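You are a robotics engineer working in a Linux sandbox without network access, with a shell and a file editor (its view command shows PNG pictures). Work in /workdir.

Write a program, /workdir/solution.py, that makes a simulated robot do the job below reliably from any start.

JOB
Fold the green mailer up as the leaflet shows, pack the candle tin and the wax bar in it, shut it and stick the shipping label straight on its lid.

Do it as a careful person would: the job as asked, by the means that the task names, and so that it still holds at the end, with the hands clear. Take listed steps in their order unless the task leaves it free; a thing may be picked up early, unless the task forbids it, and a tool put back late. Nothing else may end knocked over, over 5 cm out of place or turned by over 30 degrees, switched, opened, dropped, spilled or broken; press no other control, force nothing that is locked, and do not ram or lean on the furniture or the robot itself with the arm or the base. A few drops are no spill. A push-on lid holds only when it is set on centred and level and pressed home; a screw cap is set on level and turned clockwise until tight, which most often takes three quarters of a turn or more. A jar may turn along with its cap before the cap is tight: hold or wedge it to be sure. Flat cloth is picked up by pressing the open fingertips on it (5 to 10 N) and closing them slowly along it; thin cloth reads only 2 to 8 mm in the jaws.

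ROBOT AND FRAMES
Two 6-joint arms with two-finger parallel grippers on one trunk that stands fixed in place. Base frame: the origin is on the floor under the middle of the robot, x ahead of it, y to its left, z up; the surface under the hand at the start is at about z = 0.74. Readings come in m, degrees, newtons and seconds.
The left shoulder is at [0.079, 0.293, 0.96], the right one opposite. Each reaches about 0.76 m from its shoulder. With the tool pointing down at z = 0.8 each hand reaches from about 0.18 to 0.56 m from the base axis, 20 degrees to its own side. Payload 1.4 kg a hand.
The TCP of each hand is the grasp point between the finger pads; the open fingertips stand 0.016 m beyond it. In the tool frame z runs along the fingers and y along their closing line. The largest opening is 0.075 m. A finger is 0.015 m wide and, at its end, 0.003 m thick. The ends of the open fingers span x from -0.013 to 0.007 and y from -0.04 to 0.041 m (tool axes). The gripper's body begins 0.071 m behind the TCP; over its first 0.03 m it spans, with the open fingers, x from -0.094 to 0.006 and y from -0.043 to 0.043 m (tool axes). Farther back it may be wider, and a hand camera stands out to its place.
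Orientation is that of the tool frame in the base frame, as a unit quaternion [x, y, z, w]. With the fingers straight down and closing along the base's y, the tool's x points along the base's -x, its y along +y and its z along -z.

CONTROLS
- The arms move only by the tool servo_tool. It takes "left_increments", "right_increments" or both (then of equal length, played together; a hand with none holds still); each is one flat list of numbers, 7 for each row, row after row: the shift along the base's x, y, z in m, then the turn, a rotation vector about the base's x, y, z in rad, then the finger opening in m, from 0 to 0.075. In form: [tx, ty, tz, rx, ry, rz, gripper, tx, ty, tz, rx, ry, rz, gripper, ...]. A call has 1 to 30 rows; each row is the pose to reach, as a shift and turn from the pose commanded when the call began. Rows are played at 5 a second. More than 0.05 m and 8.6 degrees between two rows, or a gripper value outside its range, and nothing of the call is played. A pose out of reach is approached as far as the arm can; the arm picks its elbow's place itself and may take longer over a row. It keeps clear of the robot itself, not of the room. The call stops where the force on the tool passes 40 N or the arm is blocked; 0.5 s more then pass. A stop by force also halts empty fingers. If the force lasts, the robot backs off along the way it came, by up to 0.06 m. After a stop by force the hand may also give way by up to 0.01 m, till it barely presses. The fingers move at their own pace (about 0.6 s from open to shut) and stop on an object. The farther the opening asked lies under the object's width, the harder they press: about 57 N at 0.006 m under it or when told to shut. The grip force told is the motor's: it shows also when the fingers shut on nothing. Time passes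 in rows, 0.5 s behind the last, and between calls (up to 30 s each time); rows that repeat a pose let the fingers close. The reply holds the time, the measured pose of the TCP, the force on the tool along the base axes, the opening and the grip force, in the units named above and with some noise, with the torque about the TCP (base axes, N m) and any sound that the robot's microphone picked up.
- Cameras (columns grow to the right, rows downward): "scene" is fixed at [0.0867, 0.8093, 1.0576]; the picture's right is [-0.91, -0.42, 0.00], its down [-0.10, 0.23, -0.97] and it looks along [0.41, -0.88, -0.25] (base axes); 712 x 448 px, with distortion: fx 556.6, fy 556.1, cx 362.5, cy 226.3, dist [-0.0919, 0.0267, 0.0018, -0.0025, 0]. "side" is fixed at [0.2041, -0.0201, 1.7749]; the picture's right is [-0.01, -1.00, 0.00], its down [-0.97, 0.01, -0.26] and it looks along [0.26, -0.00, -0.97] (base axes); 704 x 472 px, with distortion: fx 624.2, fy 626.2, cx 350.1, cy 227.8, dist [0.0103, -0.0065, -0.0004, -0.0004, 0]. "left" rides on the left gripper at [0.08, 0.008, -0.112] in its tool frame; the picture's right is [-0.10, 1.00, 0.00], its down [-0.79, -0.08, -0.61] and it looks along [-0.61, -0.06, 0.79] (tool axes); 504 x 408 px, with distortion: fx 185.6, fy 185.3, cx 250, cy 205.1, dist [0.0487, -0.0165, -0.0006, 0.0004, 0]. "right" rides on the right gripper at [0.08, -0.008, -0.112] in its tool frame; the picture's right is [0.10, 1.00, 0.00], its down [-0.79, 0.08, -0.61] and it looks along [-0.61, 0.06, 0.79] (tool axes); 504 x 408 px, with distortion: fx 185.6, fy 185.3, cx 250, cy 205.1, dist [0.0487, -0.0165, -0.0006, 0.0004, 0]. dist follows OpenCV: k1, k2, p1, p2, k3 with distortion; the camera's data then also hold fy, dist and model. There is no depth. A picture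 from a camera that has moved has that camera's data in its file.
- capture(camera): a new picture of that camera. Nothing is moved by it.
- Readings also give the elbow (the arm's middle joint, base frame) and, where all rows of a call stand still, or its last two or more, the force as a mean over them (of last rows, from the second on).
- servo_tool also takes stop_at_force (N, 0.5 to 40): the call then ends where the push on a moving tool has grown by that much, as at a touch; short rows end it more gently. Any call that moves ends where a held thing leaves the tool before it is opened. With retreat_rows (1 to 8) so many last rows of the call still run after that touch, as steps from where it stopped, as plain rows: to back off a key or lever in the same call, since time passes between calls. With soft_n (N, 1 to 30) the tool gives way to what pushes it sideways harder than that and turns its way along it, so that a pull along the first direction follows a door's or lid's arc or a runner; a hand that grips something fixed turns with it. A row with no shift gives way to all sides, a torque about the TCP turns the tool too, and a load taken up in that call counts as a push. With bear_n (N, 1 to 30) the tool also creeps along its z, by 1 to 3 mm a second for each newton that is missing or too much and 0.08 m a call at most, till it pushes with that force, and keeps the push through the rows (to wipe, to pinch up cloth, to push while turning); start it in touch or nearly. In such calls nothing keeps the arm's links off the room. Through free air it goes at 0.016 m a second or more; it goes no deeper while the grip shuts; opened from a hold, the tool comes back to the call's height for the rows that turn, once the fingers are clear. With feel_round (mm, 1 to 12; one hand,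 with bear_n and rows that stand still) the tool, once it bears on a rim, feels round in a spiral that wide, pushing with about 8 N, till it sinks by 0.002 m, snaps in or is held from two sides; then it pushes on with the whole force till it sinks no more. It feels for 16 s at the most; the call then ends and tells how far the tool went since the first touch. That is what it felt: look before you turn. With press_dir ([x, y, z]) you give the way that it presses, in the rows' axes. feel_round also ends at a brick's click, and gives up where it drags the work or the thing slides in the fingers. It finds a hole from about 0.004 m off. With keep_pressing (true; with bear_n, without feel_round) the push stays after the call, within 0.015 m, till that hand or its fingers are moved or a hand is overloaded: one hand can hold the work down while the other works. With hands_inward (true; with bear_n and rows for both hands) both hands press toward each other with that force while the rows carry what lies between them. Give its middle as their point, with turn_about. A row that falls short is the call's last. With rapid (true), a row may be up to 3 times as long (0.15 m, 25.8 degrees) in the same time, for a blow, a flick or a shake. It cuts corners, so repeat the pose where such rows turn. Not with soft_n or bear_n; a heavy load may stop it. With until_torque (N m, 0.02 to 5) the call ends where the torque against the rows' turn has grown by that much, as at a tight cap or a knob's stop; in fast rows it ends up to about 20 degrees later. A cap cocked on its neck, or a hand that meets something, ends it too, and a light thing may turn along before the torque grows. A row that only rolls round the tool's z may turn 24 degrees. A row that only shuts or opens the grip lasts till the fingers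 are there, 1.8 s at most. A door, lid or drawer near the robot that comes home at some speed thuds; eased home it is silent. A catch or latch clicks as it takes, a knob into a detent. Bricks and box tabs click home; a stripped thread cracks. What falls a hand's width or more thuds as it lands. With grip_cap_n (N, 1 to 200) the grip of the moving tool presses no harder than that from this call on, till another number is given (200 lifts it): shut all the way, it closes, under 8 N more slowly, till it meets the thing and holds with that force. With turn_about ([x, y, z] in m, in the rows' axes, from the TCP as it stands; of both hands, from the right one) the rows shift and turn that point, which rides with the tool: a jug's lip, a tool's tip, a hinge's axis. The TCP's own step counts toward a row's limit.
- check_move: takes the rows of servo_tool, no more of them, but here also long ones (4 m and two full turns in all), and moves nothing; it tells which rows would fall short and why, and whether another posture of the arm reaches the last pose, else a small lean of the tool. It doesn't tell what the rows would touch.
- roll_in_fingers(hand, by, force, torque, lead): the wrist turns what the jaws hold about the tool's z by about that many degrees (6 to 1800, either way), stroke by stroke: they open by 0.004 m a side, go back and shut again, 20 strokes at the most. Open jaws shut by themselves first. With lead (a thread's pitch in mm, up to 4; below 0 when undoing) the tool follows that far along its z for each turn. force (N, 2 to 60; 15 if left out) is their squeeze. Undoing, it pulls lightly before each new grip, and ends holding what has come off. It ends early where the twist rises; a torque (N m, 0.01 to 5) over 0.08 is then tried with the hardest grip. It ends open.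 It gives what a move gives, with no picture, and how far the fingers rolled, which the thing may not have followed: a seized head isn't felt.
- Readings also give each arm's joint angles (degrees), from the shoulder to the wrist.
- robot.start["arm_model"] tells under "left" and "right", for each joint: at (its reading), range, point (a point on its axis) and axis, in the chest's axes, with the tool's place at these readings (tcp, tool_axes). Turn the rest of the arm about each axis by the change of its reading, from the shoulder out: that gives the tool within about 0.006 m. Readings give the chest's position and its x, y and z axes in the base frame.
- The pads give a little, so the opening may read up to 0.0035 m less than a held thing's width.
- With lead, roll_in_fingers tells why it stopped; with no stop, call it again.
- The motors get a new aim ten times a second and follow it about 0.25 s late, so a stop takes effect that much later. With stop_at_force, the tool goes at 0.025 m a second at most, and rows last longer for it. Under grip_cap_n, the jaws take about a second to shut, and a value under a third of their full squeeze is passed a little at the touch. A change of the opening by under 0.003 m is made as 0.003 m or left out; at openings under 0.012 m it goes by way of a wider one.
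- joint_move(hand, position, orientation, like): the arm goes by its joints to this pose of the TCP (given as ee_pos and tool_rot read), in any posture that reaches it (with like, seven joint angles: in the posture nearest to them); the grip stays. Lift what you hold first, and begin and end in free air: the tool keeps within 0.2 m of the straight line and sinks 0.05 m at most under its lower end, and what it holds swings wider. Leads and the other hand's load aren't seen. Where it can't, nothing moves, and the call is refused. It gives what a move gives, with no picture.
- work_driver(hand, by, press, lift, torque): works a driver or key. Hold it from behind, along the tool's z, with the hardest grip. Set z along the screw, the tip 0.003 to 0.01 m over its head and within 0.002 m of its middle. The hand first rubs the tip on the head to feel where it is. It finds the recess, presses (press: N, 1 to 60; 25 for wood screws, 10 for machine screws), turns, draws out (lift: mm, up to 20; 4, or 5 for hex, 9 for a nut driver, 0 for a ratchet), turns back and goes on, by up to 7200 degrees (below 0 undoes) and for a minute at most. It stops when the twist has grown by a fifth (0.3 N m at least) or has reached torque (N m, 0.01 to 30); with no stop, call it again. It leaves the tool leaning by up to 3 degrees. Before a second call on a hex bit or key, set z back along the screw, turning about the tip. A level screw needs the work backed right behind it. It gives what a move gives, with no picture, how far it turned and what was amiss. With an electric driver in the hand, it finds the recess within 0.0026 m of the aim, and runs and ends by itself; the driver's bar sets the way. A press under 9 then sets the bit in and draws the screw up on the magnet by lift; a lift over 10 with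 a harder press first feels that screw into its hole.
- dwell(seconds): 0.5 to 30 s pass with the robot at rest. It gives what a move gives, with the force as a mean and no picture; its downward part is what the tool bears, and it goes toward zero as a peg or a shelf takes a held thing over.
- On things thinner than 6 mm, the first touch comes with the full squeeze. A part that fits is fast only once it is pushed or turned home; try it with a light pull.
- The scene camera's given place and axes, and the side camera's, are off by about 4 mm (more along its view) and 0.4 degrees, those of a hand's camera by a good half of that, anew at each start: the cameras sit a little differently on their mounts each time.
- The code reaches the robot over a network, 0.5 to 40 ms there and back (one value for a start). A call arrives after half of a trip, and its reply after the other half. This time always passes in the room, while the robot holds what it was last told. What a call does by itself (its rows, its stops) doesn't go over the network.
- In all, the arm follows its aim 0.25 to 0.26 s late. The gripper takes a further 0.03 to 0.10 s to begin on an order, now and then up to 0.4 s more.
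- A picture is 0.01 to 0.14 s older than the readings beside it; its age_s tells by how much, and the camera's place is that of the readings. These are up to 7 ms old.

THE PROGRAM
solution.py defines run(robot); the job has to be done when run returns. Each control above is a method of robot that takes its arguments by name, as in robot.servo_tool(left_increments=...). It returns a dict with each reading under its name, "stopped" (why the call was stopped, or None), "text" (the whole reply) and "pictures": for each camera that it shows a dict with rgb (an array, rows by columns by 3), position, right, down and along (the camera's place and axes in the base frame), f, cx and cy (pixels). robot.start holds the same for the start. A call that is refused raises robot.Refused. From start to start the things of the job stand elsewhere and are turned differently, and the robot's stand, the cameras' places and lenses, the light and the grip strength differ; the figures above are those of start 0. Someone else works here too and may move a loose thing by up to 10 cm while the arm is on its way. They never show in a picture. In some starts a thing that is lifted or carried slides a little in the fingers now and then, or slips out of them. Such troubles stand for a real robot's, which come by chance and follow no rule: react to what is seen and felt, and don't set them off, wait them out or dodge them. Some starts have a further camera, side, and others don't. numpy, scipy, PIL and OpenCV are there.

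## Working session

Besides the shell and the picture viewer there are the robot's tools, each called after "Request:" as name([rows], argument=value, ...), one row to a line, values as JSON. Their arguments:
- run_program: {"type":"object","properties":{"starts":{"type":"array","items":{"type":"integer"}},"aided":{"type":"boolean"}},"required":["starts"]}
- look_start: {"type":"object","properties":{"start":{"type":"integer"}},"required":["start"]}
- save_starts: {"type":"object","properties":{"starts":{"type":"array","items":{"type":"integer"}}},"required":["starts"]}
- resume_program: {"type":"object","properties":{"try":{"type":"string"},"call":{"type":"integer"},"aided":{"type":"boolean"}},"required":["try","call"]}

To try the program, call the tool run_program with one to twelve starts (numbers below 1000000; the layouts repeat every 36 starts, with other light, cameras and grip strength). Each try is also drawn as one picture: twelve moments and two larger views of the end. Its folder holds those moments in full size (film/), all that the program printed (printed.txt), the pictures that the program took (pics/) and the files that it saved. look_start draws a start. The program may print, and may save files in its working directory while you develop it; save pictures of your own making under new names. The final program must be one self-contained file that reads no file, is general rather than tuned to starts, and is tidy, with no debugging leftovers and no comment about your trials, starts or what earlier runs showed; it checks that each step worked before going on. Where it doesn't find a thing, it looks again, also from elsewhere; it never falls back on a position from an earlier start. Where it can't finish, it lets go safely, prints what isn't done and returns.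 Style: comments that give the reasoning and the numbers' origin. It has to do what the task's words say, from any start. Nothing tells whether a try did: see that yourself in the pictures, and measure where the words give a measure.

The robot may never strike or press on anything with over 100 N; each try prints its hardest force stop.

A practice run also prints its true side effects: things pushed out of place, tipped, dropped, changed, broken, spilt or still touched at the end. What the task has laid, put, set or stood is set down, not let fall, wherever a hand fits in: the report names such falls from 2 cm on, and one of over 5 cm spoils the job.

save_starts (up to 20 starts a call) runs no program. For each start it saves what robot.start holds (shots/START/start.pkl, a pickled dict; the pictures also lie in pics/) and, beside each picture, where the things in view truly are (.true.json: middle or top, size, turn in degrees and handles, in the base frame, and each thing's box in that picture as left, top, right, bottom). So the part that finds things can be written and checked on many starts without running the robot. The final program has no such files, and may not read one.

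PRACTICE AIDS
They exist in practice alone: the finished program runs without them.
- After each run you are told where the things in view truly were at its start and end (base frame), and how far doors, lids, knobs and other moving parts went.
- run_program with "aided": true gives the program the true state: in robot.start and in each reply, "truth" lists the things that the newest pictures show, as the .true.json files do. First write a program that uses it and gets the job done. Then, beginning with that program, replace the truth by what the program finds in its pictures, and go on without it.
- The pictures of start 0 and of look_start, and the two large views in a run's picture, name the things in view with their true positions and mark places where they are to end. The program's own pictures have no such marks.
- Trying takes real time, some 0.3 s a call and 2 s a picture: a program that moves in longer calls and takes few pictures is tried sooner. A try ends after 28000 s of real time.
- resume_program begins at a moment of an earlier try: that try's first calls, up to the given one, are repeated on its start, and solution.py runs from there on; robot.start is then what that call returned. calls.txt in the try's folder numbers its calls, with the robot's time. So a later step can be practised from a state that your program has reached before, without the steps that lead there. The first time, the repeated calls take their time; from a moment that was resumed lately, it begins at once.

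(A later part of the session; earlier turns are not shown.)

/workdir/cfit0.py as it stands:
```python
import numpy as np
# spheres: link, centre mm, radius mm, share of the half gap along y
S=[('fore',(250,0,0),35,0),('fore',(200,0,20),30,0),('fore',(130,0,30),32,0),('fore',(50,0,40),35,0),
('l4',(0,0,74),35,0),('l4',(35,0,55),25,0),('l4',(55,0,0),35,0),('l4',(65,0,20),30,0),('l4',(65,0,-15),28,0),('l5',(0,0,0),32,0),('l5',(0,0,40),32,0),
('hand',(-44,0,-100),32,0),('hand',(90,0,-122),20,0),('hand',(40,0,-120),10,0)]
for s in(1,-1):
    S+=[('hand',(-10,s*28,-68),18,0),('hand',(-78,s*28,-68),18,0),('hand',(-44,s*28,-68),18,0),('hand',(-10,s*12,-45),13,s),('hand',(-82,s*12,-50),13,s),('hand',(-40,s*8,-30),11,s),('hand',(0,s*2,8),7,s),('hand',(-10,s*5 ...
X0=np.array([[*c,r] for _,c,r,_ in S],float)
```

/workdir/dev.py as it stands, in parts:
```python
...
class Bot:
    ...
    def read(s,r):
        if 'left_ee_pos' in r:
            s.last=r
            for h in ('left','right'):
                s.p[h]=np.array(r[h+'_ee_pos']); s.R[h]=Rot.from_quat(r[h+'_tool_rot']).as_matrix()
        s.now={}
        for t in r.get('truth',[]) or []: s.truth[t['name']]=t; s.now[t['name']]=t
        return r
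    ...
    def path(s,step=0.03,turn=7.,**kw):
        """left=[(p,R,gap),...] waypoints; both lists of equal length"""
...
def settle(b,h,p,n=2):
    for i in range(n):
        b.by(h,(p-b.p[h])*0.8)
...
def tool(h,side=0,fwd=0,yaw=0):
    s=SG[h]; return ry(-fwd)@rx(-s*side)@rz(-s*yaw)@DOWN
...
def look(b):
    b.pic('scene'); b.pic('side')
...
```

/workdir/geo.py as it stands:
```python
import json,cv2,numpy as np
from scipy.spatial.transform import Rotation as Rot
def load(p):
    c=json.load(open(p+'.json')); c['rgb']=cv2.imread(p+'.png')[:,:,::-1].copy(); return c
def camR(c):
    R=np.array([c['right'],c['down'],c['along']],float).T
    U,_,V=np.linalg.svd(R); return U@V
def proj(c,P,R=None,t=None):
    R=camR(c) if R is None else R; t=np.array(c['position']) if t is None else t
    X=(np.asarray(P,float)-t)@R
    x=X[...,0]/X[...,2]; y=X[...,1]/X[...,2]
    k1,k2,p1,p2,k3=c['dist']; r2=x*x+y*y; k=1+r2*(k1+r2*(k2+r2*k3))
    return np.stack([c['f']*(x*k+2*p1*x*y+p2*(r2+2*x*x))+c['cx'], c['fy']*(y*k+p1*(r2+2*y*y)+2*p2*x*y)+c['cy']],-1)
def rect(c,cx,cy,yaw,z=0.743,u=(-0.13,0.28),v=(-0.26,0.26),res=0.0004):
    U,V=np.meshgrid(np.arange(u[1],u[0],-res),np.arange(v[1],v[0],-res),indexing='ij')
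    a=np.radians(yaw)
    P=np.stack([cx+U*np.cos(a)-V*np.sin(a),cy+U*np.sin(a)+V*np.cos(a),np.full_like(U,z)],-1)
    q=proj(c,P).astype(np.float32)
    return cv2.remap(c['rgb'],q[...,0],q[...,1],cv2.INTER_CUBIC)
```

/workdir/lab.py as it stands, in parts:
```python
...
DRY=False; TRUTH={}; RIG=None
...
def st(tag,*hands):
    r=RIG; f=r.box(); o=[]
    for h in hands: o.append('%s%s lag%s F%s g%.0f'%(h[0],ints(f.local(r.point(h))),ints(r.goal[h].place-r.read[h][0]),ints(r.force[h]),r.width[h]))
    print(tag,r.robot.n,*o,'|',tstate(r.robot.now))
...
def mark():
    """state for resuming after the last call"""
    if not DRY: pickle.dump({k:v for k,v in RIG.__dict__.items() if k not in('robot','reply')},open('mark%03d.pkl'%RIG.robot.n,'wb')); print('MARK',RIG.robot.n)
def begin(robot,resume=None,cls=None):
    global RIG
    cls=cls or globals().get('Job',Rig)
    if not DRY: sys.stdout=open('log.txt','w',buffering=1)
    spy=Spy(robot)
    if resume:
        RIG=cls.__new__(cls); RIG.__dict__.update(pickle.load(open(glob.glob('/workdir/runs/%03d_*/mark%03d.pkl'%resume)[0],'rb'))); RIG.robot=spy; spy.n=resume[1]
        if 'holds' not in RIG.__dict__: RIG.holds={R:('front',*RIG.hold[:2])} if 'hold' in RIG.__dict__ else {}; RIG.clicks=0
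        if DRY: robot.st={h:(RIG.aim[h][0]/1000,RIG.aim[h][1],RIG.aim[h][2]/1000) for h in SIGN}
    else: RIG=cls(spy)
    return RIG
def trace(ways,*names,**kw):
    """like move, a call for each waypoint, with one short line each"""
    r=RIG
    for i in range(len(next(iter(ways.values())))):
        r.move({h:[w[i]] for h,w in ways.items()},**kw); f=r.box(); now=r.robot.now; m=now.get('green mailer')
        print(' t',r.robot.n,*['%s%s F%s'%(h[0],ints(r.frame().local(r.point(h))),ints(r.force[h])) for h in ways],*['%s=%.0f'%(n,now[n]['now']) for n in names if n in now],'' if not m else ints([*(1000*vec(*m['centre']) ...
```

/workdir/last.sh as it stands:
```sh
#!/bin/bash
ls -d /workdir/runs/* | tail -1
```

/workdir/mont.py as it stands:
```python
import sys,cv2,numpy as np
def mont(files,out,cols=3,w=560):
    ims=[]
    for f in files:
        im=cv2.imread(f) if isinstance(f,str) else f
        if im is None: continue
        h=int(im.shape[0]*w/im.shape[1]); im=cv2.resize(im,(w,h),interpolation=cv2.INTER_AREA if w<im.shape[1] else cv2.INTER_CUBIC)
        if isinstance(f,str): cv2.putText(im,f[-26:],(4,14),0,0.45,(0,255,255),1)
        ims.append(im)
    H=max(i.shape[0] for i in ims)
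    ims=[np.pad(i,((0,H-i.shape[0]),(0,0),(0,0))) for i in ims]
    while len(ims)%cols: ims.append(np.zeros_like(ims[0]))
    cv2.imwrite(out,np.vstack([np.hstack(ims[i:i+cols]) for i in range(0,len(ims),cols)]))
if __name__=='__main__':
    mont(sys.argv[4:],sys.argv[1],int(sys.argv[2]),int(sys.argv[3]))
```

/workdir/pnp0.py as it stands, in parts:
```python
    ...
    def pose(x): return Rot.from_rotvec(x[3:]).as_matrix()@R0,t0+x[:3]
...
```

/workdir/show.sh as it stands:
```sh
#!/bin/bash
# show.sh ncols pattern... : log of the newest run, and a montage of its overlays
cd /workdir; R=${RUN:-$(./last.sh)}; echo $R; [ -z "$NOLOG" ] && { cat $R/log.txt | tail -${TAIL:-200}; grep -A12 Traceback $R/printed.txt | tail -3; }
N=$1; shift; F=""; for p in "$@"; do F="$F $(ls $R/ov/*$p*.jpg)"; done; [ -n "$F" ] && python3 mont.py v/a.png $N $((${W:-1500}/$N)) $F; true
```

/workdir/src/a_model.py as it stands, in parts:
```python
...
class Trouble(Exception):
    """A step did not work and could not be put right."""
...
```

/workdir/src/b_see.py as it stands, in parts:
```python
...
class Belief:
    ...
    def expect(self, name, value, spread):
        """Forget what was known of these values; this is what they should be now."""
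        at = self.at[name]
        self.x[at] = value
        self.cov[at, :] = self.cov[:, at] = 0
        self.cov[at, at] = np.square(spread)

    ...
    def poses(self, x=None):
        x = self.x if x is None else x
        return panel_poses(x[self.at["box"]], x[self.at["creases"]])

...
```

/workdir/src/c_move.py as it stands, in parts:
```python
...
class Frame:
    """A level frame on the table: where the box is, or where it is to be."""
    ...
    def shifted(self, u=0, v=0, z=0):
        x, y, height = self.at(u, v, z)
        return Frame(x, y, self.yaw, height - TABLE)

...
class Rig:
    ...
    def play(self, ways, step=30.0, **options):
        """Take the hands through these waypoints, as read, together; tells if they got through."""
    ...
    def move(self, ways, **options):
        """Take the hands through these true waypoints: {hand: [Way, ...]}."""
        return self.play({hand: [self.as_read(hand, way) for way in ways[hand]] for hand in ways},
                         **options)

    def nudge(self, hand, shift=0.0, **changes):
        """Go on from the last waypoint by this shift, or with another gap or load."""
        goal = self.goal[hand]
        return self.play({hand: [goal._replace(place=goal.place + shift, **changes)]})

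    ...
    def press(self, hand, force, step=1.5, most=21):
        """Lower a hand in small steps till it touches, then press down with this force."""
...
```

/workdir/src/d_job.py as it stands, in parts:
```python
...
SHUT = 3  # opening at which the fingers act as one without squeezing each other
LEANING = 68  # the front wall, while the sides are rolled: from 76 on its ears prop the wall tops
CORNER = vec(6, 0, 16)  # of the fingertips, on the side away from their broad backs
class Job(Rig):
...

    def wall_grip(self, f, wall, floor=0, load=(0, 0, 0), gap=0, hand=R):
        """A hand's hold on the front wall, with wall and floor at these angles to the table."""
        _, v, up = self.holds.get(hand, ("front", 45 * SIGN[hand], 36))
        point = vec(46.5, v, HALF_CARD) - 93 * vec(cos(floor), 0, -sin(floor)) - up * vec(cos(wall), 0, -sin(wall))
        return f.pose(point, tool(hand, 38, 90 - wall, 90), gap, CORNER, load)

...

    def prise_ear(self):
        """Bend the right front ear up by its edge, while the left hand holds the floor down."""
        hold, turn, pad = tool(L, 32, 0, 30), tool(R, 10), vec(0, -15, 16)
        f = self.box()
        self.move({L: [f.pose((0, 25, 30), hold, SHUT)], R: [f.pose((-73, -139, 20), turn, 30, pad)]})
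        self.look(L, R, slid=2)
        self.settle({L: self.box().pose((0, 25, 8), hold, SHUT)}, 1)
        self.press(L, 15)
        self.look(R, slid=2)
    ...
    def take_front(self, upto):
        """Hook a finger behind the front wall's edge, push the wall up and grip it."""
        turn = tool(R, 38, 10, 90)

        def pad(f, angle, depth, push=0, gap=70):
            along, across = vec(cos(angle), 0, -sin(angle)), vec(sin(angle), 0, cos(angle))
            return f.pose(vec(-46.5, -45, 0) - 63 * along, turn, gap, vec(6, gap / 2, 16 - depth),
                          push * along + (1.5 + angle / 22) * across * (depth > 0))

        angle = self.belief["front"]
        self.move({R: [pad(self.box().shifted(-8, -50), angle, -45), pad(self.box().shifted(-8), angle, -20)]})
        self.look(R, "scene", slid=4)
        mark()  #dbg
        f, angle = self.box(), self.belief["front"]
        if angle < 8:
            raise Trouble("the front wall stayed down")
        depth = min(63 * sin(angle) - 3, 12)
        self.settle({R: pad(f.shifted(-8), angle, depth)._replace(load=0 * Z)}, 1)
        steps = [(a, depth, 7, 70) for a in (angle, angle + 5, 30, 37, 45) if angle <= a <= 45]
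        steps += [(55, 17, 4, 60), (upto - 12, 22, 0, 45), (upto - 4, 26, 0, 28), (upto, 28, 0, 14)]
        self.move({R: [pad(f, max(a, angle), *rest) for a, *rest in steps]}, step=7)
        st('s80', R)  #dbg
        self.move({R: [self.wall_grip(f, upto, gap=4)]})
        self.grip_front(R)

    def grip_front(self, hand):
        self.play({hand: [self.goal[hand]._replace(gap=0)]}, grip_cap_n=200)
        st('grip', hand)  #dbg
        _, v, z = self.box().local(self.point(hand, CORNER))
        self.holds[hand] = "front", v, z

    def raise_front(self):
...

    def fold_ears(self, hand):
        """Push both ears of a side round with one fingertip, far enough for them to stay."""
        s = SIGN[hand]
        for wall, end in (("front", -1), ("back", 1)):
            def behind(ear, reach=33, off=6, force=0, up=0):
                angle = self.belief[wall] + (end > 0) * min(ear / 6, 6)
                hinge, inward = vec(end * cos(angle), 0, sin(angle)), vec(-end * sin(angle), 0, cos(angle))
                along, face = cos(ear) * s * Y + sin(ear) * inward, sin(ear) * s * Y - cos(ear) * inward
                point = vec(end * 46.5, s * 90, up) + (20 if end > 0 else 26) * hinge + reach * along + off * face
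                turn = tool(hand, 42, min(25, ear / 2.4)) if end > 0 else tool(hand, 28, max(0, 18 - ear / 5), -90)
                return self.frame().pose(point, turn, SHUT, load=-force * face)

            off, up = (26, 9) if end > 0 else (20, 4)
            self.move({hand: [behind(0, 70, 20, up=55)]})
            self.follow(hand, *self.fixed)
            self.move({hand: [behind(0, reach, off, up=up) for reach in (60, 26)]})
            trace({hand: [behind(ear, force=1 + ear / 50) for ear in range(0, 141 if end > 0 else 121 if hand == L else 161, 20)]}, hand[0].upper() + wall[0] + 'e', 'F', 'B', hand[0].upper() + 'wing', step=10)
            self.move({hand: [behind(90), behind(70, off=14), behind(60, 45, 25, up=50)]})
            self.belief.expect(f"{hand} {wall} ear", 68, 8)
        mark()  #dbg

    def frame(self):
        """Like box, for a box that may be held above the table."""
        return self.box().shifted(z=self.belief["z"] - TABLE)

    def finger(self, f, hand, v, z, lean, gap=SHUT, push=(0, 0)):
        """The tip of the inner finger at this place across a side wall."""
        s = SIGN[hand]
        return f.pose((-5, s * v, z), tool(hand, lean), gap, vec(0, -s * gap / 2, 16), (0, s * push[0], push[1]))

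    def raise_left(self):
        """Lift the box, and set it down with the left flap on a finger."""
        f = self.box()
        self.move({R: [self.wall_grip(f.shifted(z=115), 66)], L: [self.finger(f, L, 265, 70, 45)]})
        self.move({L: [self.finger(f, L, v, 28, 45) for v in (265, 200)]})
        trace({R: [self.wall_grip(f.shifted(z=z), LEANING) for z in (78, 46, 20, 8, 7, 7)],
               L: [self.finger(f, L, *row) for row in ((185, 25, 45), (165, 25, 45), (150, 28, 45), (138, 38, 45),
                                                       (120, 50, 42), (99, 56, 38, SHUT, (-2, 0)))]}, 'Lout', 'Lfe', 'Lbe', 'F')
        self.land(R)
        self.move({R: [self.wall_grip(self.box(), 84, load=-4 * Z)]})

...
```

```bash
cd /workdir && cat src/b_see.py; cat kin.py | head -60
```

```text
# ------------------------------------------------------------------------------ seeing

class Picture:
    """An undistorted picture with its camera, and which of its pixels are card or background."""

    def __init__(self, camera, data):
        self.camera = camera
        self.focal = vec(data["f"], data.get("fy", data["f"]))
        self.centre = vec(data["cx"], data["cy"])
        lens = np.vstack([np.c_[np.diag(self.focal), self.centre], Z])
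        self.rgb = cv2.undistort(np.ascontiguousarray(data["rgb"]), lens,
                                 vec(*data.get("dist", [0] * 5)))
        axes = np.array([data["right"], data["down"], data["along"]], float).T
        self.read = Rotation.from_matrix(axes).as_matrix(), 1000 * vec(*data["position"])
        self.turn, self.eye = self.read
        smooth = cv2.GaussianBlur(self.rgb.astype(np.float32), (0, 0), 0.6)
        self.bright = smooth.mean(-1)
        # The card scores about +0.3 and the table -0.25; the black hands could hide either.
        self.green = (smooth[..., 1] - smooth[..., 0]) / (self.bright + 10)
        self.card = self.green > 0.13
        self.bare = (self.green < -0.15) | ((self.green < 0.02) & (self.bright > 90))
        self.bare &= self.bright > 22

    def project(self, points, pose=None):
        turn, eye = pose or (self.turn, self.eye)
        local = (points - eye) @ turn
        return local[..., :2] / np.maximum(local[..., 2:], 1e-3) * self.focal + self.centre

    def rays(self, pixels):
        flat = (pixels - self.centre) / self.focal
        return np.concatenate([flat, np.ones_like(flat[..., :1])], -1) @ self.turn.T

    def on_plane(self, pixels, height):
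        rays = self.rays(pixels)
        return self.eye + rays * (height - self.eye[2]) / rays[..., 2:]

    @staticmethod
    def sample(image, pixels):
        return map_coordinates(image.astype(np.float32), [pixels[..., 1], pixels[..., 0]], order=1)


class Belief:
    """Kalman filter over the arms' errors, the cameras' errors and the pose and creases of the box.

    The tool lies up to 12 mm and 6 degrees from where it is read.  Most of that is a constant
    offset of each joint; the rest ("play") changes with the posture.  Both are learnt by
    fitting the outline of the card, which is known to a fraction of a mm, in every picture.
    """
    OFFSET = vec(0.8, 0.8, 1.2, 2.5, 2.5, 2.5)
    PLAY = vec(0.2, 0.25, 0.3, 0.6, 0.6, 0.6)
    MOUNT = vec(1.3, 1.3, 2, 0.15, 0.15, 0.15)
    GIVE = 0.2  # the gears give by this share of the motors' lag, which no reading shows
    STAND = vec(4, 4, 7, 0.35, 0.35, 0.35)

    def __init__(self):
        spreads = {"box": vec(8, 8, 0.3, 0.2, 0.2, 3), "creases": np.full(len(PANELS) - 1, 0.3),
                   "scene": self.STAND, "side": self.STAND}
        for hand in SIGN:
            spreads.update({hand: self.MOUNT, hand + " offset": self.OFFSET, hand + " play": self.PLAY})
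        ends = np.cumsum([len(s) for s in spreads.values()])
        self.at = {name: np.arange(end - len(s), end) for (name, s), end in zip(spreads.items(), ends)}
        self.at.update(zip(list(PANEL)[1:], self.at["creases"]))
        self.at.update(zip(("x", "y", "z", "roll", "pitch", "yaw"), self.at["box"]))
        self.x = np.zeros(ends[-1])
        self.cov = np.diag(np.concatenate(list(spreads.values())) ** 2)
        self.x[self.at["z"]] = TABLE
        self.posture = {hand: np.zeros((6, 3)) for hand in SIGN}

    def __getitem__(self, name):
        return self.x[self.at[name]]

    def spread(self, name):
        return np.sqrt(np.diag(self.cov))[self.at[name]]

    def expect(self, name, value, spread):
        """Forget what was known of these values; this is what they should be now."""
        at = self.at[name]
        self.x[at] = value
        self.cov[at, :] = self.cov[:, at] = 0
        self.cov[at, at] = np.square(spread)

    def loosen(self, name, spread):
        self.cov[self.at[name], self.at[name]] += np.square(spread)

    def kept(self, hand, axes):
        """Share of the play last seen that still holds in another posture."""
        return 0.9 * np.exp(-np.sum((axes - self.posture[hand]) ** 2))

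    def true_pose(self, hand, place, turn, load):
        axes, points = joint_axes(hand, place, turn)
        errors = self[hand + " offset"] + self.kept(hand, axes) * self[hand + " play"]
        errors -= self.GIVE * strain(axes, points, place + turn @ TIP, load)
        extra, shift = bent(axes, points, errors)
        return extra @ place + shift, extra @ turn

    def read_pose(self, hand, place, turn, load):
        """What the arm has to read for its tool to be truly at this pose."""
        aim, aim_turn = place, turn
        for _ in range(3):
            got, got_turn = self.true_pose(hand, aim, aim_turn, load)
            aim_turn = turn @ got_turn.T @ aim_turn
            aim = aim + place - got
        return aim, aim_turn

    def poses(self, x=None):
        x = self.x if x is None else x
        return panel_poses(x[self.at["box"]], x[self.at["creases"]])

    def camera_pose(self, pic, x):
        turn, eye = pic.read
        mount = x[self.at[pic.camera]]
        turn, eye = turn @ rot(mount[3:]), eye + turn @ mount[:3]
        if pic.camera in SIGN:
            errors = x[self.at[pic.camera + " offset"]] + x[self.at[pic.camera + " play"]]
            extra, shift = bent(*pic.joints, errors - self.GIVE * pic.strain)
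            turn, eye = extra @ turn, extra @ eye + shift
        return turn, eye

    def take_in(self, pic, place=None, turn=None, load=None):
        """Give a new picture its camera's pose; a hand's picture comes with the tool's reading."""
        if pic.camera in SIGN:
            pic.joints = joint_axes(pic.camera, place, turn)
            pic.strain = strain(*pic.joints, place + turn @ TIP, load)
            kept, at = self.kept(pic.camera, pic.joints[0]), self.at[pic.camera + " play"]
            self.x[at] *= kept
            self.cov[at, :] *= kept
            self.cov[:, at] *= kept
            self.loosen(pic.camera + " play", self.PLAY * np.sqrt(1 - kept ** 2))
            self.posture[pic.camera] = pic.joints[0]
        pic.turn, pic.eye = self.camera_pose(pic, self.x)

    def outline(self, pic):
        """Border points that should stand against the background, with their outward normals."""
        turns, shifts = poses = self.poses()
        turns, shifts = turns[RIM_PANEL], shifts[RIM_PANEL]
        points = np.einsum("nij,nj->ni", turns, RIM) + shifts
        out, up = np.einsum("nij,nj->ni", turns, RIM_OUT), turns[:, :, 2]
        pixels = pic.project(points)
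        along = unit(pic.project(points + np.cross(up, out)) - pixels + 1e-9)
        normals = along[:, ::-1] * vec(1, -1)
        normals *= np.sign(np.sum((pic.project(points + out) - pixels) * normals, 1))[:, None]
        # Of the card's two faces, the one that sticks out farther makes the outline.
        face = np.sign(np.sum((pic.project(points + up) - pixels) * normals, 1))[:, None]
        pixels = pic.project(points + face * up * HALF_CARD)
        good = np.all((pixels > 4) & (pixels < vec(*pic.card.shape[::-1]) - 5), 1)
        for beyond in (1.5, 4):
            good[good] = ~meets_card(pic.eye, pic.rays(pixels + beyond * normals)[good], poses)
        return RIM_PANEL[good], (RIM + face * Z * HALF_CARD)[good], normals[good]

    def slopes(self, pic, panels, points, normals):
        """Pixels of these points, and how far they move along their normals with each value."""
        def pixels(x, poses=None, pose=None):
            turns, shifts = poses or self.poses(x)
            world = np.einsum("nij,nj->ni", turns[panels], points) + shifts[panels]
            return pic.project(world, pose or self.camera_pose(pic, x))

        now, poses = pixels(self.x), self.poses()
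        slopes = np.zeros((len(points), len(self.x)))
        for name, at in self.at.items():
            if np.ndim(at) and (name in ("box", "creases") or name.split()[0] == pic.camera):
                for i in at:
                    x = self.x.copy()
                    x[i] += 0.05
                    moved = pixels(x, poses if name.split()[0] == pic.camera else None)
                    slopes[:, i] = np.sum((moved - now) * normals, 1) / 0.05
        return now, slopes

    @staticmethod
    def edges(pic, pixels, normals, reach):
        """Distance along each normal to the nearest step from card to background, or nan."""
        steps = np.arange(-reach.max() - 2, reach.max() + 2.1, 0.5)
        line = pixels[:, None] + steps[:, None] * normals[:, None]
        green, bare = pic.sample(pic.green, line), pic.sample(pic.bare, line) > 0.9
        windows = np.lib.stride_tricks.sliding_window_view(green, 9, axis=1)
        drop = windows[..., 0] - windows[..., -1]
        good = (windows[..., 0] > 0.13) & bare[:, 8:] & (np.abs(steps[4:-4]) <= reach[:, None])
        score = np.where(good, drop * (1 - 0.3 * np.abs(steps[4:-4]) / reach[:, None]), 0)
        best, rows = score.argmax(1), np.arange(len(pixels))
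        window = windows[rows, best]
        share = np.clip((window - window[:, -1:]) / (drop[rows, best, None] + 1e-9), 0, 1)
        return np.where(score.max(1) > 0.12, steps[best] + 0.5 * share.sum(1) - 0.25, np.nan)

    def fit(self, pics):
        """Fit everything to the card's outline in these pictures, coarse to fine.

        Returns the number of outline points that were found where the result has them.
        """
        prior, weight = self.x.copy(), np.linalg.inv(self.cov)
        total, gaps = weight, np.zeros(0)
        for reach in (26, 18, 12, 8, 5, 3, 3):
            rows, gaps = [np.zeros((0, len(prior)))], [[]]
            for pic in pics:
                panels, points, normals = self.outline(pic)
                if len(points):
                    pixels, slopes = self.slopes(pic, panels, points, normals)
                    likely = 3 + 3 * np.sqrt(np.sum(slopes @ self.cov * slopes, 1))
                    found = self.edges(pic, pixels, normals, np.minimum(likely, reach))
                    rows.append(slopes[np.isfinite(found)])
                    gaps.append(found[np.isfinite(found)])
            rows, gaps, step = np.vstack(rows), np.concatenate(gaps), np.zeros(len(prior))
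            for _ in range(4):
                # Neighbours share their errors, so each point counts as good to 1.5 px only.
                trust = 1 / 1.5 ** 2 / (1 + ((gaps - rows @ step) / (reach / 4)) ** 2)
                total = weight + rows.T * trust @ rows
                step = np.linalg.solve(total, rows.T * trust @ gaps + weight @ (prior - self.x))
            self.x += step
            for pic in pics:
                pic.turn, pic.eye = self.camera_pose(pic, self.x)
        self.cov = np.linalg.inv(total)
        return int(np.sum(np.abs(gaps) < 1.5))

    def misfit(self, pics, x=None):
        """Area, in mm squared, where the pictures and this state of the box disagree."""
        poses, area = self.poses(x), 0
        for pic in pics:
            size = np.linalg.norm(self["box"][:3] - pic.eye) / pic.focal[0]
            stride = max(1, round(3.5 / size))
            card, bare = pic.card[::stride, ::stride], pic.bare[::stride, ::stride]
            rays = pic.rays(stride * np.argwhere(card | bare)[:, ::-1])
            near = np.linalg.norm(np.cross(unit(rays), self["box"][:3] - pic.eye), axis=1) < 270
            wrong = meets_card(pic.eye, rays[near], poses) != card[card | bare][near]
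            area += wrong.sum() * (stride * size) ** 2
        return area

    def choose(self, pics, names, options, spread):
        """Take the one of these values that explains the pictures best."""
        def misfit(option):
            x = self.x.copy()
            x[[self.at[name] for name in names]] = option
            return self.misfit(pics, x)

        best = min(options, key=misfit)
        for name, value in zip(names, np.atleast_1d(best)):
            self.expect(name, value, spread)


MAP_CELL = 4.0
MAP_X, MAP_Y = np.arange(-100, 1000, MAP_CELL), np.arange(-700, 800, MAP_CELL)


def from_above(pic, image, height=TABLE):
    """An image of this picture laid on a level plane, on the grid MAP_X by MAP_Y."""
    grid = np.stack(np.meshgrid(MAP_X, MAP_Y, [height], indexing="ij"), -1)[:, :, 0]
    return pic.sample(image, pic.project(grid))


def find_blank(pics):
    """(x, y, yaw) where the flat blank fits the pictures best, and the share of it that was seen."""
    votes = sum(from_above(pic, pic.card * 1.0 - pic.bare) for pic in pics).clip(-1, 1)
    shape = cv2.resize((CHART >= 0).astype(np.float32), None, fx=1 / MAP_CELL, fy=1 / MAP_CELL,
                       interpolation=cv2.INTER_AREA)
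    shape, middle = np.pad(shape, 8), len(shape) / 2 + 7.5
    best = (-1, None)
    for yaw in range(-180, 180, 3):
        turned = cv2.warpAffine(shape, cv2.getRotationMatrix2D((middle, middle), yaw, 1), shape.shape)
        score = cv2.matchTemplate(votes, turned, cv2.TM_CCORR) / shape.sum()
        i, j = np.unravel_index(score.argmax(), score.shape)
        place = vec(MAP_X[i], MAP_Y[j]) + middle * MAP_CELL
        best = max(best, (score[i, j], (*place, yaw)), key=lambda b: b[0])
    return best[1], best[0]
"""closed-form IK of the arms and link frames"""
import numpy as np
SH={'left':np.array([0.06,0.3,0.96]),'right':np.array([0.06,-0.3,0.96])}
L1,L2,L4,LW,OFF=0.264,0.2522,0.074,0.1666,0.0440
def ik(h,p,R):
    """returns q (deg: az,j2,j3,j4,j5,j6), frames dict, margin (deg to nearest limit; <0 out)"""
    W=p+R@np.array([-OFF,0,-LW]); t=R[:,2]
    d=W-SH[h]; az=np.arctan2(d[1],d[0]); r=np.array([np.cos(az),np.sin(az),0]); n=np.array([-r[1],r[0],0]); z=np.array([0,0,1.])
    j5=np.arcsin(np.clip(t@n,-1,1)); a=t-(t@n)*n; a/=np.linalg.norm(a)
    P4=W-L4*a; P2=SH[h]+0.02*r; e=P4-P2; D=np.linalg.norm(e)
    c=(L1*L1+D*D-L2*L2)/(2*L1*D)
    reach=(L1+L2-D)
    el=np.arctan2(e[2],e@r)+np.arccos(np.clip(c,-1,1))
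    u=np.cos(el)*r+np.sin(el)*z; P3=P2+L1*u; f=(P4-P3)/np.linalg.norm(P4-P3)
    ef=np.arctan2(f[2],f@r); ea=np.arctan2(a[2],a@r)
    q2=90-np.degrees(el); q3=np.degrees(el-ef)+13.8; q4=np.degrees(ef-ea)-13.8
    ax5=np.cross(a,n)            # radially out when the tool points down
    x0=-ax5; y0=np.cross(t,x0)
    j6=np.degrees(np.arctan2(R[:,0]@y0,R[:,0]@x0))
    q=np.array([np.degrees(az),q2,q3,q4,np.degrees(j5),j6])
    m=min(q2+88,118-q2,q3-2,175-q3,88-abs(q4),88-abs(q[4]),118-abs(j6),reach*1000)
    F={'upper':(P2,np.c_[u,n,np.cross(u,n)]),'fore':(P3,np.c_[f,n,np.cross(f,n)]),'l4':(W,np.c_[ax5,n,-a]),'l5':(W,np.c_[x0,y0,t]),'hand':(p,R)}
    return q,F,m
if __name__=='__main__':
    import pickle
    from scipy.spatial.transform import Rotation as Rot
    f=open('runs/021_start20/moves.pkl','rb')
    for i in range(12):
        _,l=pickle.load(f)
        for h in('left','right'):
            if i%4==0: print(h,ik(h,np.array(l[h+'_ee_pos']),Rot.from_quat(l[h+'_tool_rot']).as_matrix())[0].round(1),l[h+'_joint angles'])
```

View /workdir/start0/pics/000_side.png

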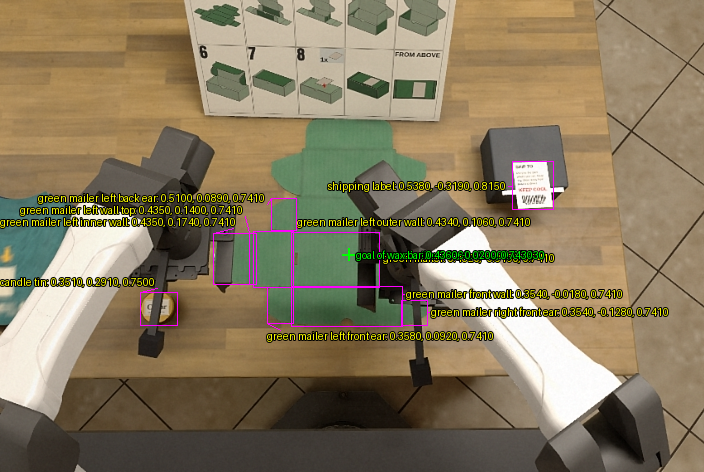

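```bash
cd /workdir && cat lay.py | head -40; ls shots/26 shots/26/pics; python3 -c "
import json
d=json.load(open('shots/26/pics/000_scene.true.json'))
for t in (d if isinstance(d,list) else d.get('things',d)):
    if 'mailer ' not in t['name']: print(t)
"
```

```text
import sys,glob,cv2,numpy as np
from geo import *
from mont import mont
ims=[]
for s in range(int(sys.argv[1]),int(sys.argv[2])):
    c=load(f'shots/{s}/pics/000_side')
    im=rect(c,0,0,0,0.74,(0.05,0.9),(-0.65,0.65),0.0026)[:,:,::-1].copy()
    for x in (0.2,0.3,0.4,0.5,0.6,0.7):
        r=int((0.9-x)/0.0026); cv2.line(im,(0,r),(14,r),(0,0,255),1); cv2.line(im,(243,r),(257,r),(0,0,255),1)
    cv2.putText(im,str(s),(20,25),0,0.8,(255,0,0),2)
    ims.append(im)
mont(ims,'v/a.png',4,500)
shots/26:
pics
start.pkl

shots/26/pics:
000_left.json
000_left.png
000_left.true.json
000_right.json
000_right.png
000_right.true.json
000_scene.json
000_scene.png
000_scene.true.json
000_side.json
000_side.png
000_side.true.json
{'name': 'green mailer', 'centre': [0.326, 0.017, 0.741], 'size': [0.186, 0.093, 0.003], 'yaw': -88.0, 'tilt': 0, 'foot_top_z': [0.74, 0.743], 'box': [357, 238, 428, 281]}
{'name': 'candle tin', 'centre': [0.334, 0.46, 0.75], 'size': [0.054, 0.054, 0.02], 'yaw': 85.0, 'tilt': 0, 'foot_top_z': [0.74, 0.76], 'box': [249, 362, 292, 398]}
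{'name': 'wax bar', 'centre': [0.411, 0.292, 0.749], 'size': [0.076, 0.04, 0.018], 'yaw': -117.0, 'tilt': 0, 'foot_top_z': [0.74, 0.758], 'box': [261, 293, 314, 325]}
{'name': 'shipping label', 'centre': [0.444, -0.267, 0.815], 'size': [0.056, 0.078, 0.0], 'yaw': -67.0, 'tilt': 0, 'foot_top_z': [0.815, 0.816], 'box': [376, 179, 407, 186]}
```

```bash
cd /workdir && cat > laymap.py <<'E'
import json,glob,numpy as np,cv2
from geo import *
def truth(s):
    T={}
    for f in glob.glob(f'shots/{s}/pics/000_*.true.json'):
        d=json.load(open(f))
        for t in (d if isinstance(d,list) else d.get('things',d)): T[t['name']]=t
    return T
if __name__=='__main__':
  for s in range(36):
    T=truth(s); o=[]
    for n in('green mailer','candle tin','wax bar','shipping label'):
        t=T.get(n); o.append('%4.0f %4.0f %4.0f'%(1000*t['centre'][0],1000*t['centre'][1],(t['yaw']+(90 if n[0]=='g' else 0)+180)%360-180) if t else '   -    -    -')
    print('%2d'%s,' | '.join(o),len(glob.glob(f'shots/{s}/pics/000_side.png')))
E
python3 laymap.py
```

```text
 0  432  -19   -1 |  351  291  -88 |  488  309  -94 |  538 -319  -87 1
 1  480  -19   15 |  321  145  -89 |  619  284  -50 |  607 -335 -103 1
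 2  474  -16   12 |  685  241   -6 |  546  280  140 |  536 -326  -71 1
 3  276   21  -12 |  390  376  152 |  567  325  -54 |  455 -239  -81 1
 4  385  -56   13 |  568  266  -43 |  467  167 -134 |  548 -305 -124 1
 5  376  122   24 |  327  472  -60 |  517  379  -30 |  504 -110 -114 1
 6  364  -62   -9 |  416  229 -107 |  512  225  -37 |  354 -375  -75 1
 7  348   37   23 |  512  335   91 |  416  380  172 |  453 -261 -122 1
 8  342   17    2 |  459  214  176 |  654  278   80 |  354 -405  -58 1
 9  513  -48 -165 |  450  362 -122 |  709  394 -113 |  620 -273  -96 1
10  471   72  -26 |  552  358   -9 |  454  507   42 |  445 -259  -74 1
11  336  -42  -21 |  528  185  -75 |  439  279 -125 |  362 -444  -94 1
12  451  124   28 |  506  386  -77 |  643  379  -54 |  578 -313  -80 1
13  488   45 -152 |  682  336  -88 |  571  271  -94 |  596 -249  -70 1
14  367  -50  -19 |  378  300  -79 |  522  187   23 |  486 -299  -98 1
15  336   -6   12 |  315  319  108 |  437  314  -19 |  477 -394 -105 1
16  478  -36   28 |  428  285   74 |  482  201    0 |  641 -398  -82 1
17  376  -84   27 |  363  270  -69 |  452  159 -151 |  505 -394  -62 1
18  521  -42 -142 |  460  294   82 |  667  323  159 |  584 -333 -108 1
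19  296  -57   -4 |  448  355 -129 |  308  245 -166 |  370 -384 -101 1
20  415    4   -5 |  532  243 -123 |  627  405  169 |  454 -318 -105 1
21  461   65   17 |  657  315  -79 |  569  405  -70 |  628 -242  -96 1
22  482  -71  147 |  447  192   47 |  591  188  -18 |  586 -436  -83 1
23  484  115   -9 |  687  344   28 |  410  361  -93 |  438 -342  -76 1
24  322  174   -2 |  456  513  176 |  540  401   84 |  477 -217  -61 1
25  415  -60   23 |  518  258  145 |  414  225    4 |  578 -348  -69 1
26  326   17    2 |  334  460   85 |  411  292 -117 |  444 -267  -67 1
27  461   63  -11 |  617  277   67 |  476  412 -109 |  573 -211  -86 1
28  408 -121    4 |  355  308 -101 |  644  167 -142 |  564 -400  -80 1
29  378  -41  -22 |  387  238  162 |  492  373 -102 |  520 -300 -106 1
30  389  172   15 |  370  452  -86 |  523  415  -90 |  534 -181  -91 1
31  394 -100  -12 |  453  238  -31 |  627  271 -130 |  531 -342  -79 1
32  462   82  -32 |  432  306   17 |  681  177 -147 |  610 -201  -87 1
33  457  121   10 |  531  355  -22 |  404  436  110 |  568 -283 -100 1
34  416  168    5 |  455  467  -94 |  591  387 -117 |  571 -237  -88 1
35  426 -141   -5 |  451  144  176 |  645  107  -23 |  602 -388 -101 1
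```

```bash
cd /workdir && cp src/d_job.py /tmp/d_job_ctx6.py && python3 - <<'E'
s=open('src/d_job.py').read()
a=s.index('    def wall_grip(');b=s.index('    def prise_ear(')
s=s[:a]+'''    def wall_grip(self, f, wall, floor=0, load=(0, 0, 0), gap=0, hand=None):
        """A hand's hold on the front wall, with wall and floor at these angles to the table."""
        hand = hand or self.holder
        v, up = self.holds.get(hand, (45 if hand == R else 58, 36))
        point = (vec(46.5, SIGN[hand] * v, HALF_CARD) - 93 * vec(cos(floor), 0, -sin(floor))
                 - up * vec(cos(wall), 0, -sin(wall)))
        return f.pose(point, tool(hand, 38, 90 - wall, 90), gap, CORNER, load)

    def steer(self, *poses):
        """Take the hand that holds the front wall through these (frame, wall, press) poses."""
        self.move({self.holder: [self.wall_grip(f, wall, load=-press * Z) for f, wall, press in poses]})

    def follow(self, *cameras):
        """The box is where the hand holds it; pictures tell the rest."""
        hand = self.holder
        v, up = self.holds[hand]
        across = SIGN[hand] * (self.point(hand, Y) - self.point(hand, 0 * Y))
        yaw, wall = np.degrees(np.arctan2(across[1], across[0])), np.degrees(np.arccos(across[2]))
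        origin = self.point(hand, CORNER) - rot(yaw * Z) @ vec(-46.5 - up * cos(wall), SIGN[hand] * v, 0)
        self.belief.expect("front", wall, 2)
        self.belief.expect("box", (*origin[:2], TABLE, 0, 0, yaw), (4, 4, 2, 1.5, 1.5, 2))
        self.look(*cameras)

    def let_go(self, hand):
        del self.holds[hand]
        self.nudge(hand, load=0 * Z, gap=26)
        self.nudge(hand, -55 * self.goal[hand].turn[:, 2])

'''+s[b:]
s=s.replace('''        self.move({R: [self.wall_grip(f, upto, gap=4)]})
        self.grip_front(R)''','''        self.move({R: [self.wall_grip(f, upto, gap=4, hand=R)]})
        self.grip_front(R)''')
s=s.replace('''        self.holds[hand] = "front", v, z
''','''        self.holder, self.holds[hand] = hand, (abs(v), z / sin(wall))
''').replace("def grip_front(self, hand):","def grip_front(self, hand, wall):").replace("self.grip_front(R)","self.grip_front(R, upto)")
a=s.index('    def fold_ears(')
s=s[:a]+'''    def fold_ears(self, hand):
        """Push both ears of a side round with one fingertip, far enough for them to stay."""
        s = SIGN[hand]
        for wall, end in (("front", -1), ("back", 1)):
            def behind(ear, reach=33, off=6, force=0, up=0):
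                angle = self.belief[wall] + (end > 0) * min(ear / 6, 6)
                hinge, inward = vec(end * cos(angle), 0, sin(angle)), vec(-end * sin(angle), 0, cos(angle))
                along, face = cos(ear) * s * Y + sin(ear) * inward, sin(ear) * s * Y - cos(ear) * inward
                point = vec(end * 46.5, s * 90, up) + (20 if end > 0 else 26) * hinge + reach * along + off * face
                turn = tool(hand, 42, min(25, ear / 2.4)) if end > 0 else tool(hand, 28, max(0, 18 - ear / 5), -60)
                return self.box().pose(point, turn, SHUT, load=-force * face)

            off, up = (26, 9) if end > 0 else (20, 4)
            self.move({hand: [behind(0, 70, 20, up=55)]})
            self.follow(hand, *self.fixed)
            self.move({hand: [behind(0, 60, off, up=up)]})
            self.settle({hand: behind(0, 26, off, up=up)}, 1)
            trace({hand: [behind(ear, force=1 + ear / 50) for ear in range(0, 141 if end > 0 else 121, 20)]}, hand[0].upper() + wall[0] + 'e', 'F', 'B', hand[0].upper() + 'wing', step=10)
            self.move({hand: [behind(90), behind(70, off=14), behind(60, 45, 25, up=50)]})
            self.belief.expect(f"{hand} {wall} ear", 68, 8)
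        mark()  #dbg

    def finger(self, f, hand, v, z, lean, gap=SHUT, push=(0, 0)):
        """The tip of the inner finger at this place across a side wall."""
        s = SIGN[hand]
        return f.pose((-5, s * v, z), tool(hand, lean), gap, vec(0, -s * gap / 2, 16), (0, s * push[0], push[1]))

    def raise_outer(self, hand):
        """Lift the box, and set it down with the side flap on a finger."""
        f, holder, H = self.box(), self.holder, hand[0].upper()
        aside = f.shifted(v=-60 * SIGN[hand], z=115)
        self.move({holder: [self.wall_grip(f.shifted(z=60), 66), self.wall_grip(aside, 66)],
                   hand: [self.finger(f, hand, 205, z, 45) for z in (110, 80)]})
        self.move({holder: [self.wall_grip(g, 66) for g in (aside, f.shifted(z=115))],
                   hand: [self.finger(f, hand, v, 28, 45) for v in (205, 200)]})
        trace({holder: [self.wall_grip(f.shifted(z=z), LEANING) for z in (78, 46, 20, 8, 7, 7)],
               hand: [self.finger(f, hand, *row) for row in ((185, 25, 45), (165, 25, 45), (150, 28, 45), (138, 38, 45),
                                                       (120, 50, 42), (99, 56, 38, SHUT, (-2, 0)))]}, H + 'out', H + 'fe', H + 'be', 'F')
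        self.press(holder, 4, 2)
        st('landed', holder)  #dbg
        self.follow()

    def roll(self, hand, last):
        """Roll the inner wall over the ears, and click its tab into the floor."""
        f, H = self.box(), hand[0].upper()
        names = H + 'out', H + 'top', H + 'in', H + 'fe', H + 'be', 'F'
        mark()  #dbg
        self.steer(*([(f, 80, 6), (f, 86, 6), (f, 92, 6), (f, 89, 4)] if last else [(f, 84, 4)]))
        trace({hand: [self.finger(f, hand, *row) for row in (
            (99, 110, 35, SHUT, (-2, 0)), (74, 108, 30, SHUT, (-2, 0)), (56, 98, 22, 50, (-2, 0)),
            (46, 76, 16, 63, (-1, -1)), (45, 60, 12, 62), (45, 46, 10, 57), (48, 34, 7, 51))]}, *names, step=10)
        if not last:
            self.steer((f, LEANING, 4))
        trace({hand: [self.finger(f, hand, *row) for row in (
            (54, 22, 4, 43), (62, 15, 1, 34), (72, 15, 0, 24), (79, 19, -1, 17), (84, 24, -2, 11))]}, *names[:3], step=8)
        self.play({hand: [self.goal[hand]._replace(gap=0)]}, grip_cap_n=6)
        clicks = self.clicks
        for _ in range(5):
            self.nudge(hand, -3 * Z, load=-7 * Z)
            st('down', hand)  #dbg
            if self.clicks > clicks:
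                break
        else:
            raise Trouble(f"the {hand} tab did not click")
        for part, angle in (("outer", 89.5), ("top", 80), ("inner", 99), ("front ear", 89), ("back ear", 89)):
            self.belief.expect(f"{hand} {part}", angle, 1)
        self.nudge(hand, load=0 * Z, gap=26)
        self.nudge(hand, 75 * Z)
        mark()  #dbg

    def fold_side(self, hand, place, last=False):
        self.steer((place, LEANING, 3))
        self.follow()
        self.fold_ears(hand)
        self.follow(hand, *self.fixed)
        self.raise_outer(hand)
        self.roll(hand, last)

    def change_hands(self):
        """Pass the front wall from the right hand to the left."""
        def over(height):
            way = self.wall_grip(self.box(), self.belief["front"], gap=26, hand=L)
            return way._replace(place=way.place - height * way.turn[:, 2])

        self.move({L: [self.box().pose((-30, 130, 110), tool(L, 30, 10, 45), 26), over(60)]})
        self.follow(L, *self.fixed)
        self.settle({L: over(0)}, 1)
        self.grip_front(L, self.belief["front"])
        self.let_go(R)
        self.nudge(L, load=-3 * Z)
        self.move({R: [self.box().pose((-70, -150, 110), tool(R, 30, 10, 0), SHUT)]})
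        mark()  #dbg
'''
open('src/d_job.py','w').write(s)
s=open('lab.py').read()
s=s.replace("        if DRY: robot.st","        if 'holder' not in RIG.__dict__ and RIG.holds: RIG.holder=R; RIG.holds={R:(-RIG.holds[R][1],RIG.holds[R][2])}\n        if DRY: robot.st").replace("r.frame()","r.box()")
open('lab.py','w').write(s)
E
cat > solution.py <<'E'
import sys; sys.path.insert(0,'/workdir')
from lab import *
def run(robot):
    r=begin(robot,(60,156))
    r.roll(L,False); r.change_hands(); r.fold_side(R,Frame(370,110),True)
E
python3 dry.py 26; ls runs/060*/mark*; python3 -c "
import pickle,lab;
import sys; sys.modules['__main__'].__dict__.update(lab.__dict__)
d=pickle.load(open('runs/060_start26/mark156.pkl','rb')); print(d['holds'] if 'holds' in d else d['hold'], d['belief']['box'])"
```

```text
runs/060_start26/mark156.pkl
{'right': ('front', np.float64(-45.61120945665078), np.float64(35.46724399756377))} [381.5  17.6 740.    0.    0.   -3.7]DRY let_go:72 {'arm': (3, 0, '')}
calls 84
```

```bash
cd /workdir && sed -i 's/Frame(370,110)/Frame(370,135)/' solution.py && python3 dry.py 26
```

```text
DRY let_go:72 {'arm': (3, 0, '')}
calls 84
```

Request:
resume_program(try="060_start26", call=156, aided=true)

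```text
start 26: the program crashed; ended at 162 s after 21 calls; force stops 0; side effects: sp mailer front is still touched; sp mailer left side is still touched; sp mailer left inner is still touched; picture: runs/062_start26/film.png
truly, at the start (base frame, m): green mailer middle [0.326, 0.017, 0.741], turned -88.0 degrees; candle tin middle [0.334, 0.46, 0.75], turned 85.0 degrees; green mailer inside top [0.33, 0.017, 0.743], turned -88.0 degrees; wax bar middle [0.411, 0.292, 0.749], turned -117.0 degrees; shipping label middle [0.444, -0.267, 0.815], turned -67.0 degrees; green mailer left inner wall middle [0.319, 0.211, 0.741], turned to -0.0 degrees (shut 90.0, open 0.0); green mailer right front ear middle [0.254, -0.096, 0.741], turned to -0.0 degrees (shut 90.0, open 0.0); green mailer left wall top middle [0.32, 0.177, 0.741], turned to -0.0 degrees (shut 90.0, open 0.0); green mailer right outer wall middle [0.331, -0.108, 0.741], turned to -0.0 degrees (shut 90.0, open 0.0); green mailer front wall middle [0.249, 0.014, 0.741], turned to 0.0 degrees (shut 90.0, open 0.0); green mailer right wall top middle [0.332, -0.143, 0.741], turned to -0.0 degrees (shut 90.0, open 0.0); green mailer left outer wall middle [0.322, 0.142, 0.741], turned to -0.0 degrees (shut 90.0, open 0.0); green mailer right inner wall middle [0.334, -0.177, 0.741], turned to -0.0 degrees (shut 90.0, open 0.0); green mailer right back ear middle [0.407, -0.09, 0.741], turned to 0.0 degrees (shut 90.0, open 0.0); green mailer left front ear middle [0.246, 0.124, 0.741], turned to -0.0 degrees (shut 90.0, open 0.0); green mailer left back ear middle [0.399, 0.13, 0.741], turned to 0.0 degrees (shut 90.0, open 0.0)
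truly, at the end (base frame, m): green mailer middle [0.399, 0.01, 0.741], turned -96.0 degrees; candle tin middle [0.334, 0.46, 0.75], turned 85.0 degrees; green mailer inside top [0.403, 0.009, 0.743], turned -96.0 degrees; wax bar middle [0.411, 0.292, 0.749], turned -117.0 degrees; shipping label middle [0.444, -0.267, 0.815], turned -67.0 degrees; green mailer left inner wall middle [0.408, 0.096, 0.775], turned to 100.8 degrees (shut 90.0, open 0.0); green mailer left outer wall middle [0.409, 0.103, 0.773], turned to 89.8 degrees (shut 90.0, open 0.0); green mailer left wall top middle [0.409, 0.099, 0.805], turned to 79.6 degrees (shut 90.0, open 0.0); green mailer left front ear middle [0.369, 0.104, 0.777], turned to 89.3 degrees (shut 90.0, open 0.0); green mailer front wall middle [0.34, 0.016, 0.77], turned to 67.3 degrees (shut 90.0, open 0.0); green mailer left back ear middle [0.462, 0.093, 0.777], turned to 89.3 degrees (shut 90.0, open 0.0); green mailer right front ear middle [0.335, -0.093, 0.772], turned to 20.1 degrees (shut 90.0, open 0.0); green mailer right outer wall middle [0.385, -0.115, 0.742], turned to 0.9 degrees (shut 90.0, open 0.0); green mailer back wall middle [0.467, 0.002, 0.764], turned to 44.4 degrees (shut 90.0, open 0.0); green mailer left lid wing middle [0.532, 0.1, 0.818], turned to 0.7 degrees (shut 90.0, open 0.0); green mailer right wall top middle [0.381, -0.149, 0.743], turned to 1.2 degrees (shut 90.0, open 0.0)
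truly, parts that move: green mailer left inner wall turns from 90 (shut) to 0 (open) degrees: -0 at the start, -0 to 107.5 on the way, 100.8 at the end; green mailer right front ear turns from 90 (shut) to 0 (open) degrees: -0 at the start, -0 to 20.1 on the way, 20.1 at the end; green mailer left wall top turns from 90 (shut) to 0 (open) degrees: -0 at the start, -0 to 92.7 on the way, 79.6 at the end; green mailer right outer wall turns from 90 (shut) to 0 (open) degrees: -0 at the start, -0 to 5.7 on the way, 0.9 at the end; green mailer front wall turns from 90 (shut) to 0 (open) degrees: 0 at the start, 0 to 83.8 on the way, 67.3 at the end; green mailer right wall top turns from 90 (shut) to 0 (open) degrees: -0 at the start, -0 to 3.3 on the way, 1.2 at the end; green mailer left outer wall turns from 90 (shut) to 0 (open) degrees: -0 at the start, -0 to 90.3 on the way, 89.8 at the end; green mailer right inner wall turns from 90 (shut) to 0 (open) degrees: -0 at the start, -0 to -0 on the way, -0 at the end
Traceback (most recent call last):
  File "solution.py", line 5, in run
    r.roll(L,False); r.change_hands(); r.fold_side(R,Frame(370,135),True)
    ~~~~~~^^^^^^^^^
  File "/workdir/src/d_job.py", line 265, in roll
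    raise Trouble(f"the {hand} tab did not click")
lab.Trouble: the left tab did not click
```

```bash
cd /workdir && ./show.sh 3
```

```text
/workdir/runs/062_start26
MARK 156
 t 158 l(-4 97 108) F(2 2 -1) Lout=83 Ltop=9 Lin=3 Lfe=88 Lbe=84 F=84 (398 8 -0 0 -6)
 t 159 l(-6 72 110) F(-4 2 -1) Lout=90 Ltop=14 Lin=8 Lfe=90 Lbe=90 F=84 (398 8 -0 0 -6)
 t 160 l(-4 72 94) F(-1 2 3) Lout=90 Ltop=32 Lin=13 Lfe=90 Lbe=90 F=84 (398 8 -0 0 -6)
 t 161 l(-7 70 71) F(-5 2 2) Lout=88 Ltop=62 Lin=13 Lfe=89 Lbe=88 F=84 (398 8 -0 0 -6)
 t 162 l(-7 71 57) F(-4 2 1) Lout=84 Ltop=85 Lin=12 Lfe=88 Lbe=85 F=84 (398 8 -0 0 -6)
 t 163 l(-7 71 45) F(-3 2 5) Lout=83 Ltop=76 Lin=40 Lfe=91 Lbe=84 F=84 (398 8 -0 0 -6)
 t 164 l(-7 70 33) F(-4 2 2) Lout=86 Ltop=74 Lin=57 Lfe=88 Lbe=86 F=84 (398 8 -0 0 -6)
 t 166 l(-5 71 23) F(-5 2 3) Lout=87 Ltop=85 Lin=59 (398 9 -0 0 -6)
 t 167 l(-4 74 17) F(1 0 1) Lout=88 Ltop=92 Lin=63 (398 9 -0 0 -6)
 t 168 l(-3 79 15) F(-3 0 -1) Lout=88 Ltop=93 Lin=71 (398 9 -0 0 -6)
 t 169 l(-2 84 19) F(-5 2 -2) Lout=89 Ltop=74 Lin=99 (399 9 0 0 -6)
  STOP 170 roll:255 row 1 (left hand): the held thing left the tool; the commanded pose i
 t 171 l(-3 86 21) F(5 -4 -4) Lout=90 Ltop=73 Lin=107 (399 10 0 0 -6)
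down 173 l(-3 86 21) lag(-2 2 1) F(5 -3 10) g9 | Lin=107 Lout=90 Ltop=73 Lfe=89 F=67 Lbe=89 Rfe=20 B=44 (399 10 -0 0 -6)
down 174 l(-2 86 20) lag(-2 3 -1) F(4 -3 13) g9 | Lin=107 Lout=90 Ltop=73 Lfe=89 F=67 Lbe=89 Rfe=20 B=44 (399 10 -0 0 -6)
down 175 l(-2 86 19) lag(-2 2 -3) F(3 -1 17) g9 | Lin=107 Lout=90 Ltop=73 Lfe=89 F=67 Lbe=89 Rfe=20 B=44 (399 10 -0 0 -6)
down 176 l(-2 86 18) lag(-2 3 -5) F(2 -0 21) g9 | Lin=107 Lout=90 Ltop=74 Lfe=89 F=67 Lbe=89 Rfe=20 B=44 (399 10 -0 0 -6)
down 177 l(-4 87 16) lag(-0 2 -6) F(0 -0 24) g9 | Lin=101 Lout=90 Ltop=80 Lfe=89 F=67 Lbe=89 Rfe=20 B=44 (399 10 -0 0 -6)
  File "/workdir/src/d_job.py", line 265, in roll
    raise Trouble(f"the {hand} tab did not click")
lab.Trouble: the left tab did not click
```

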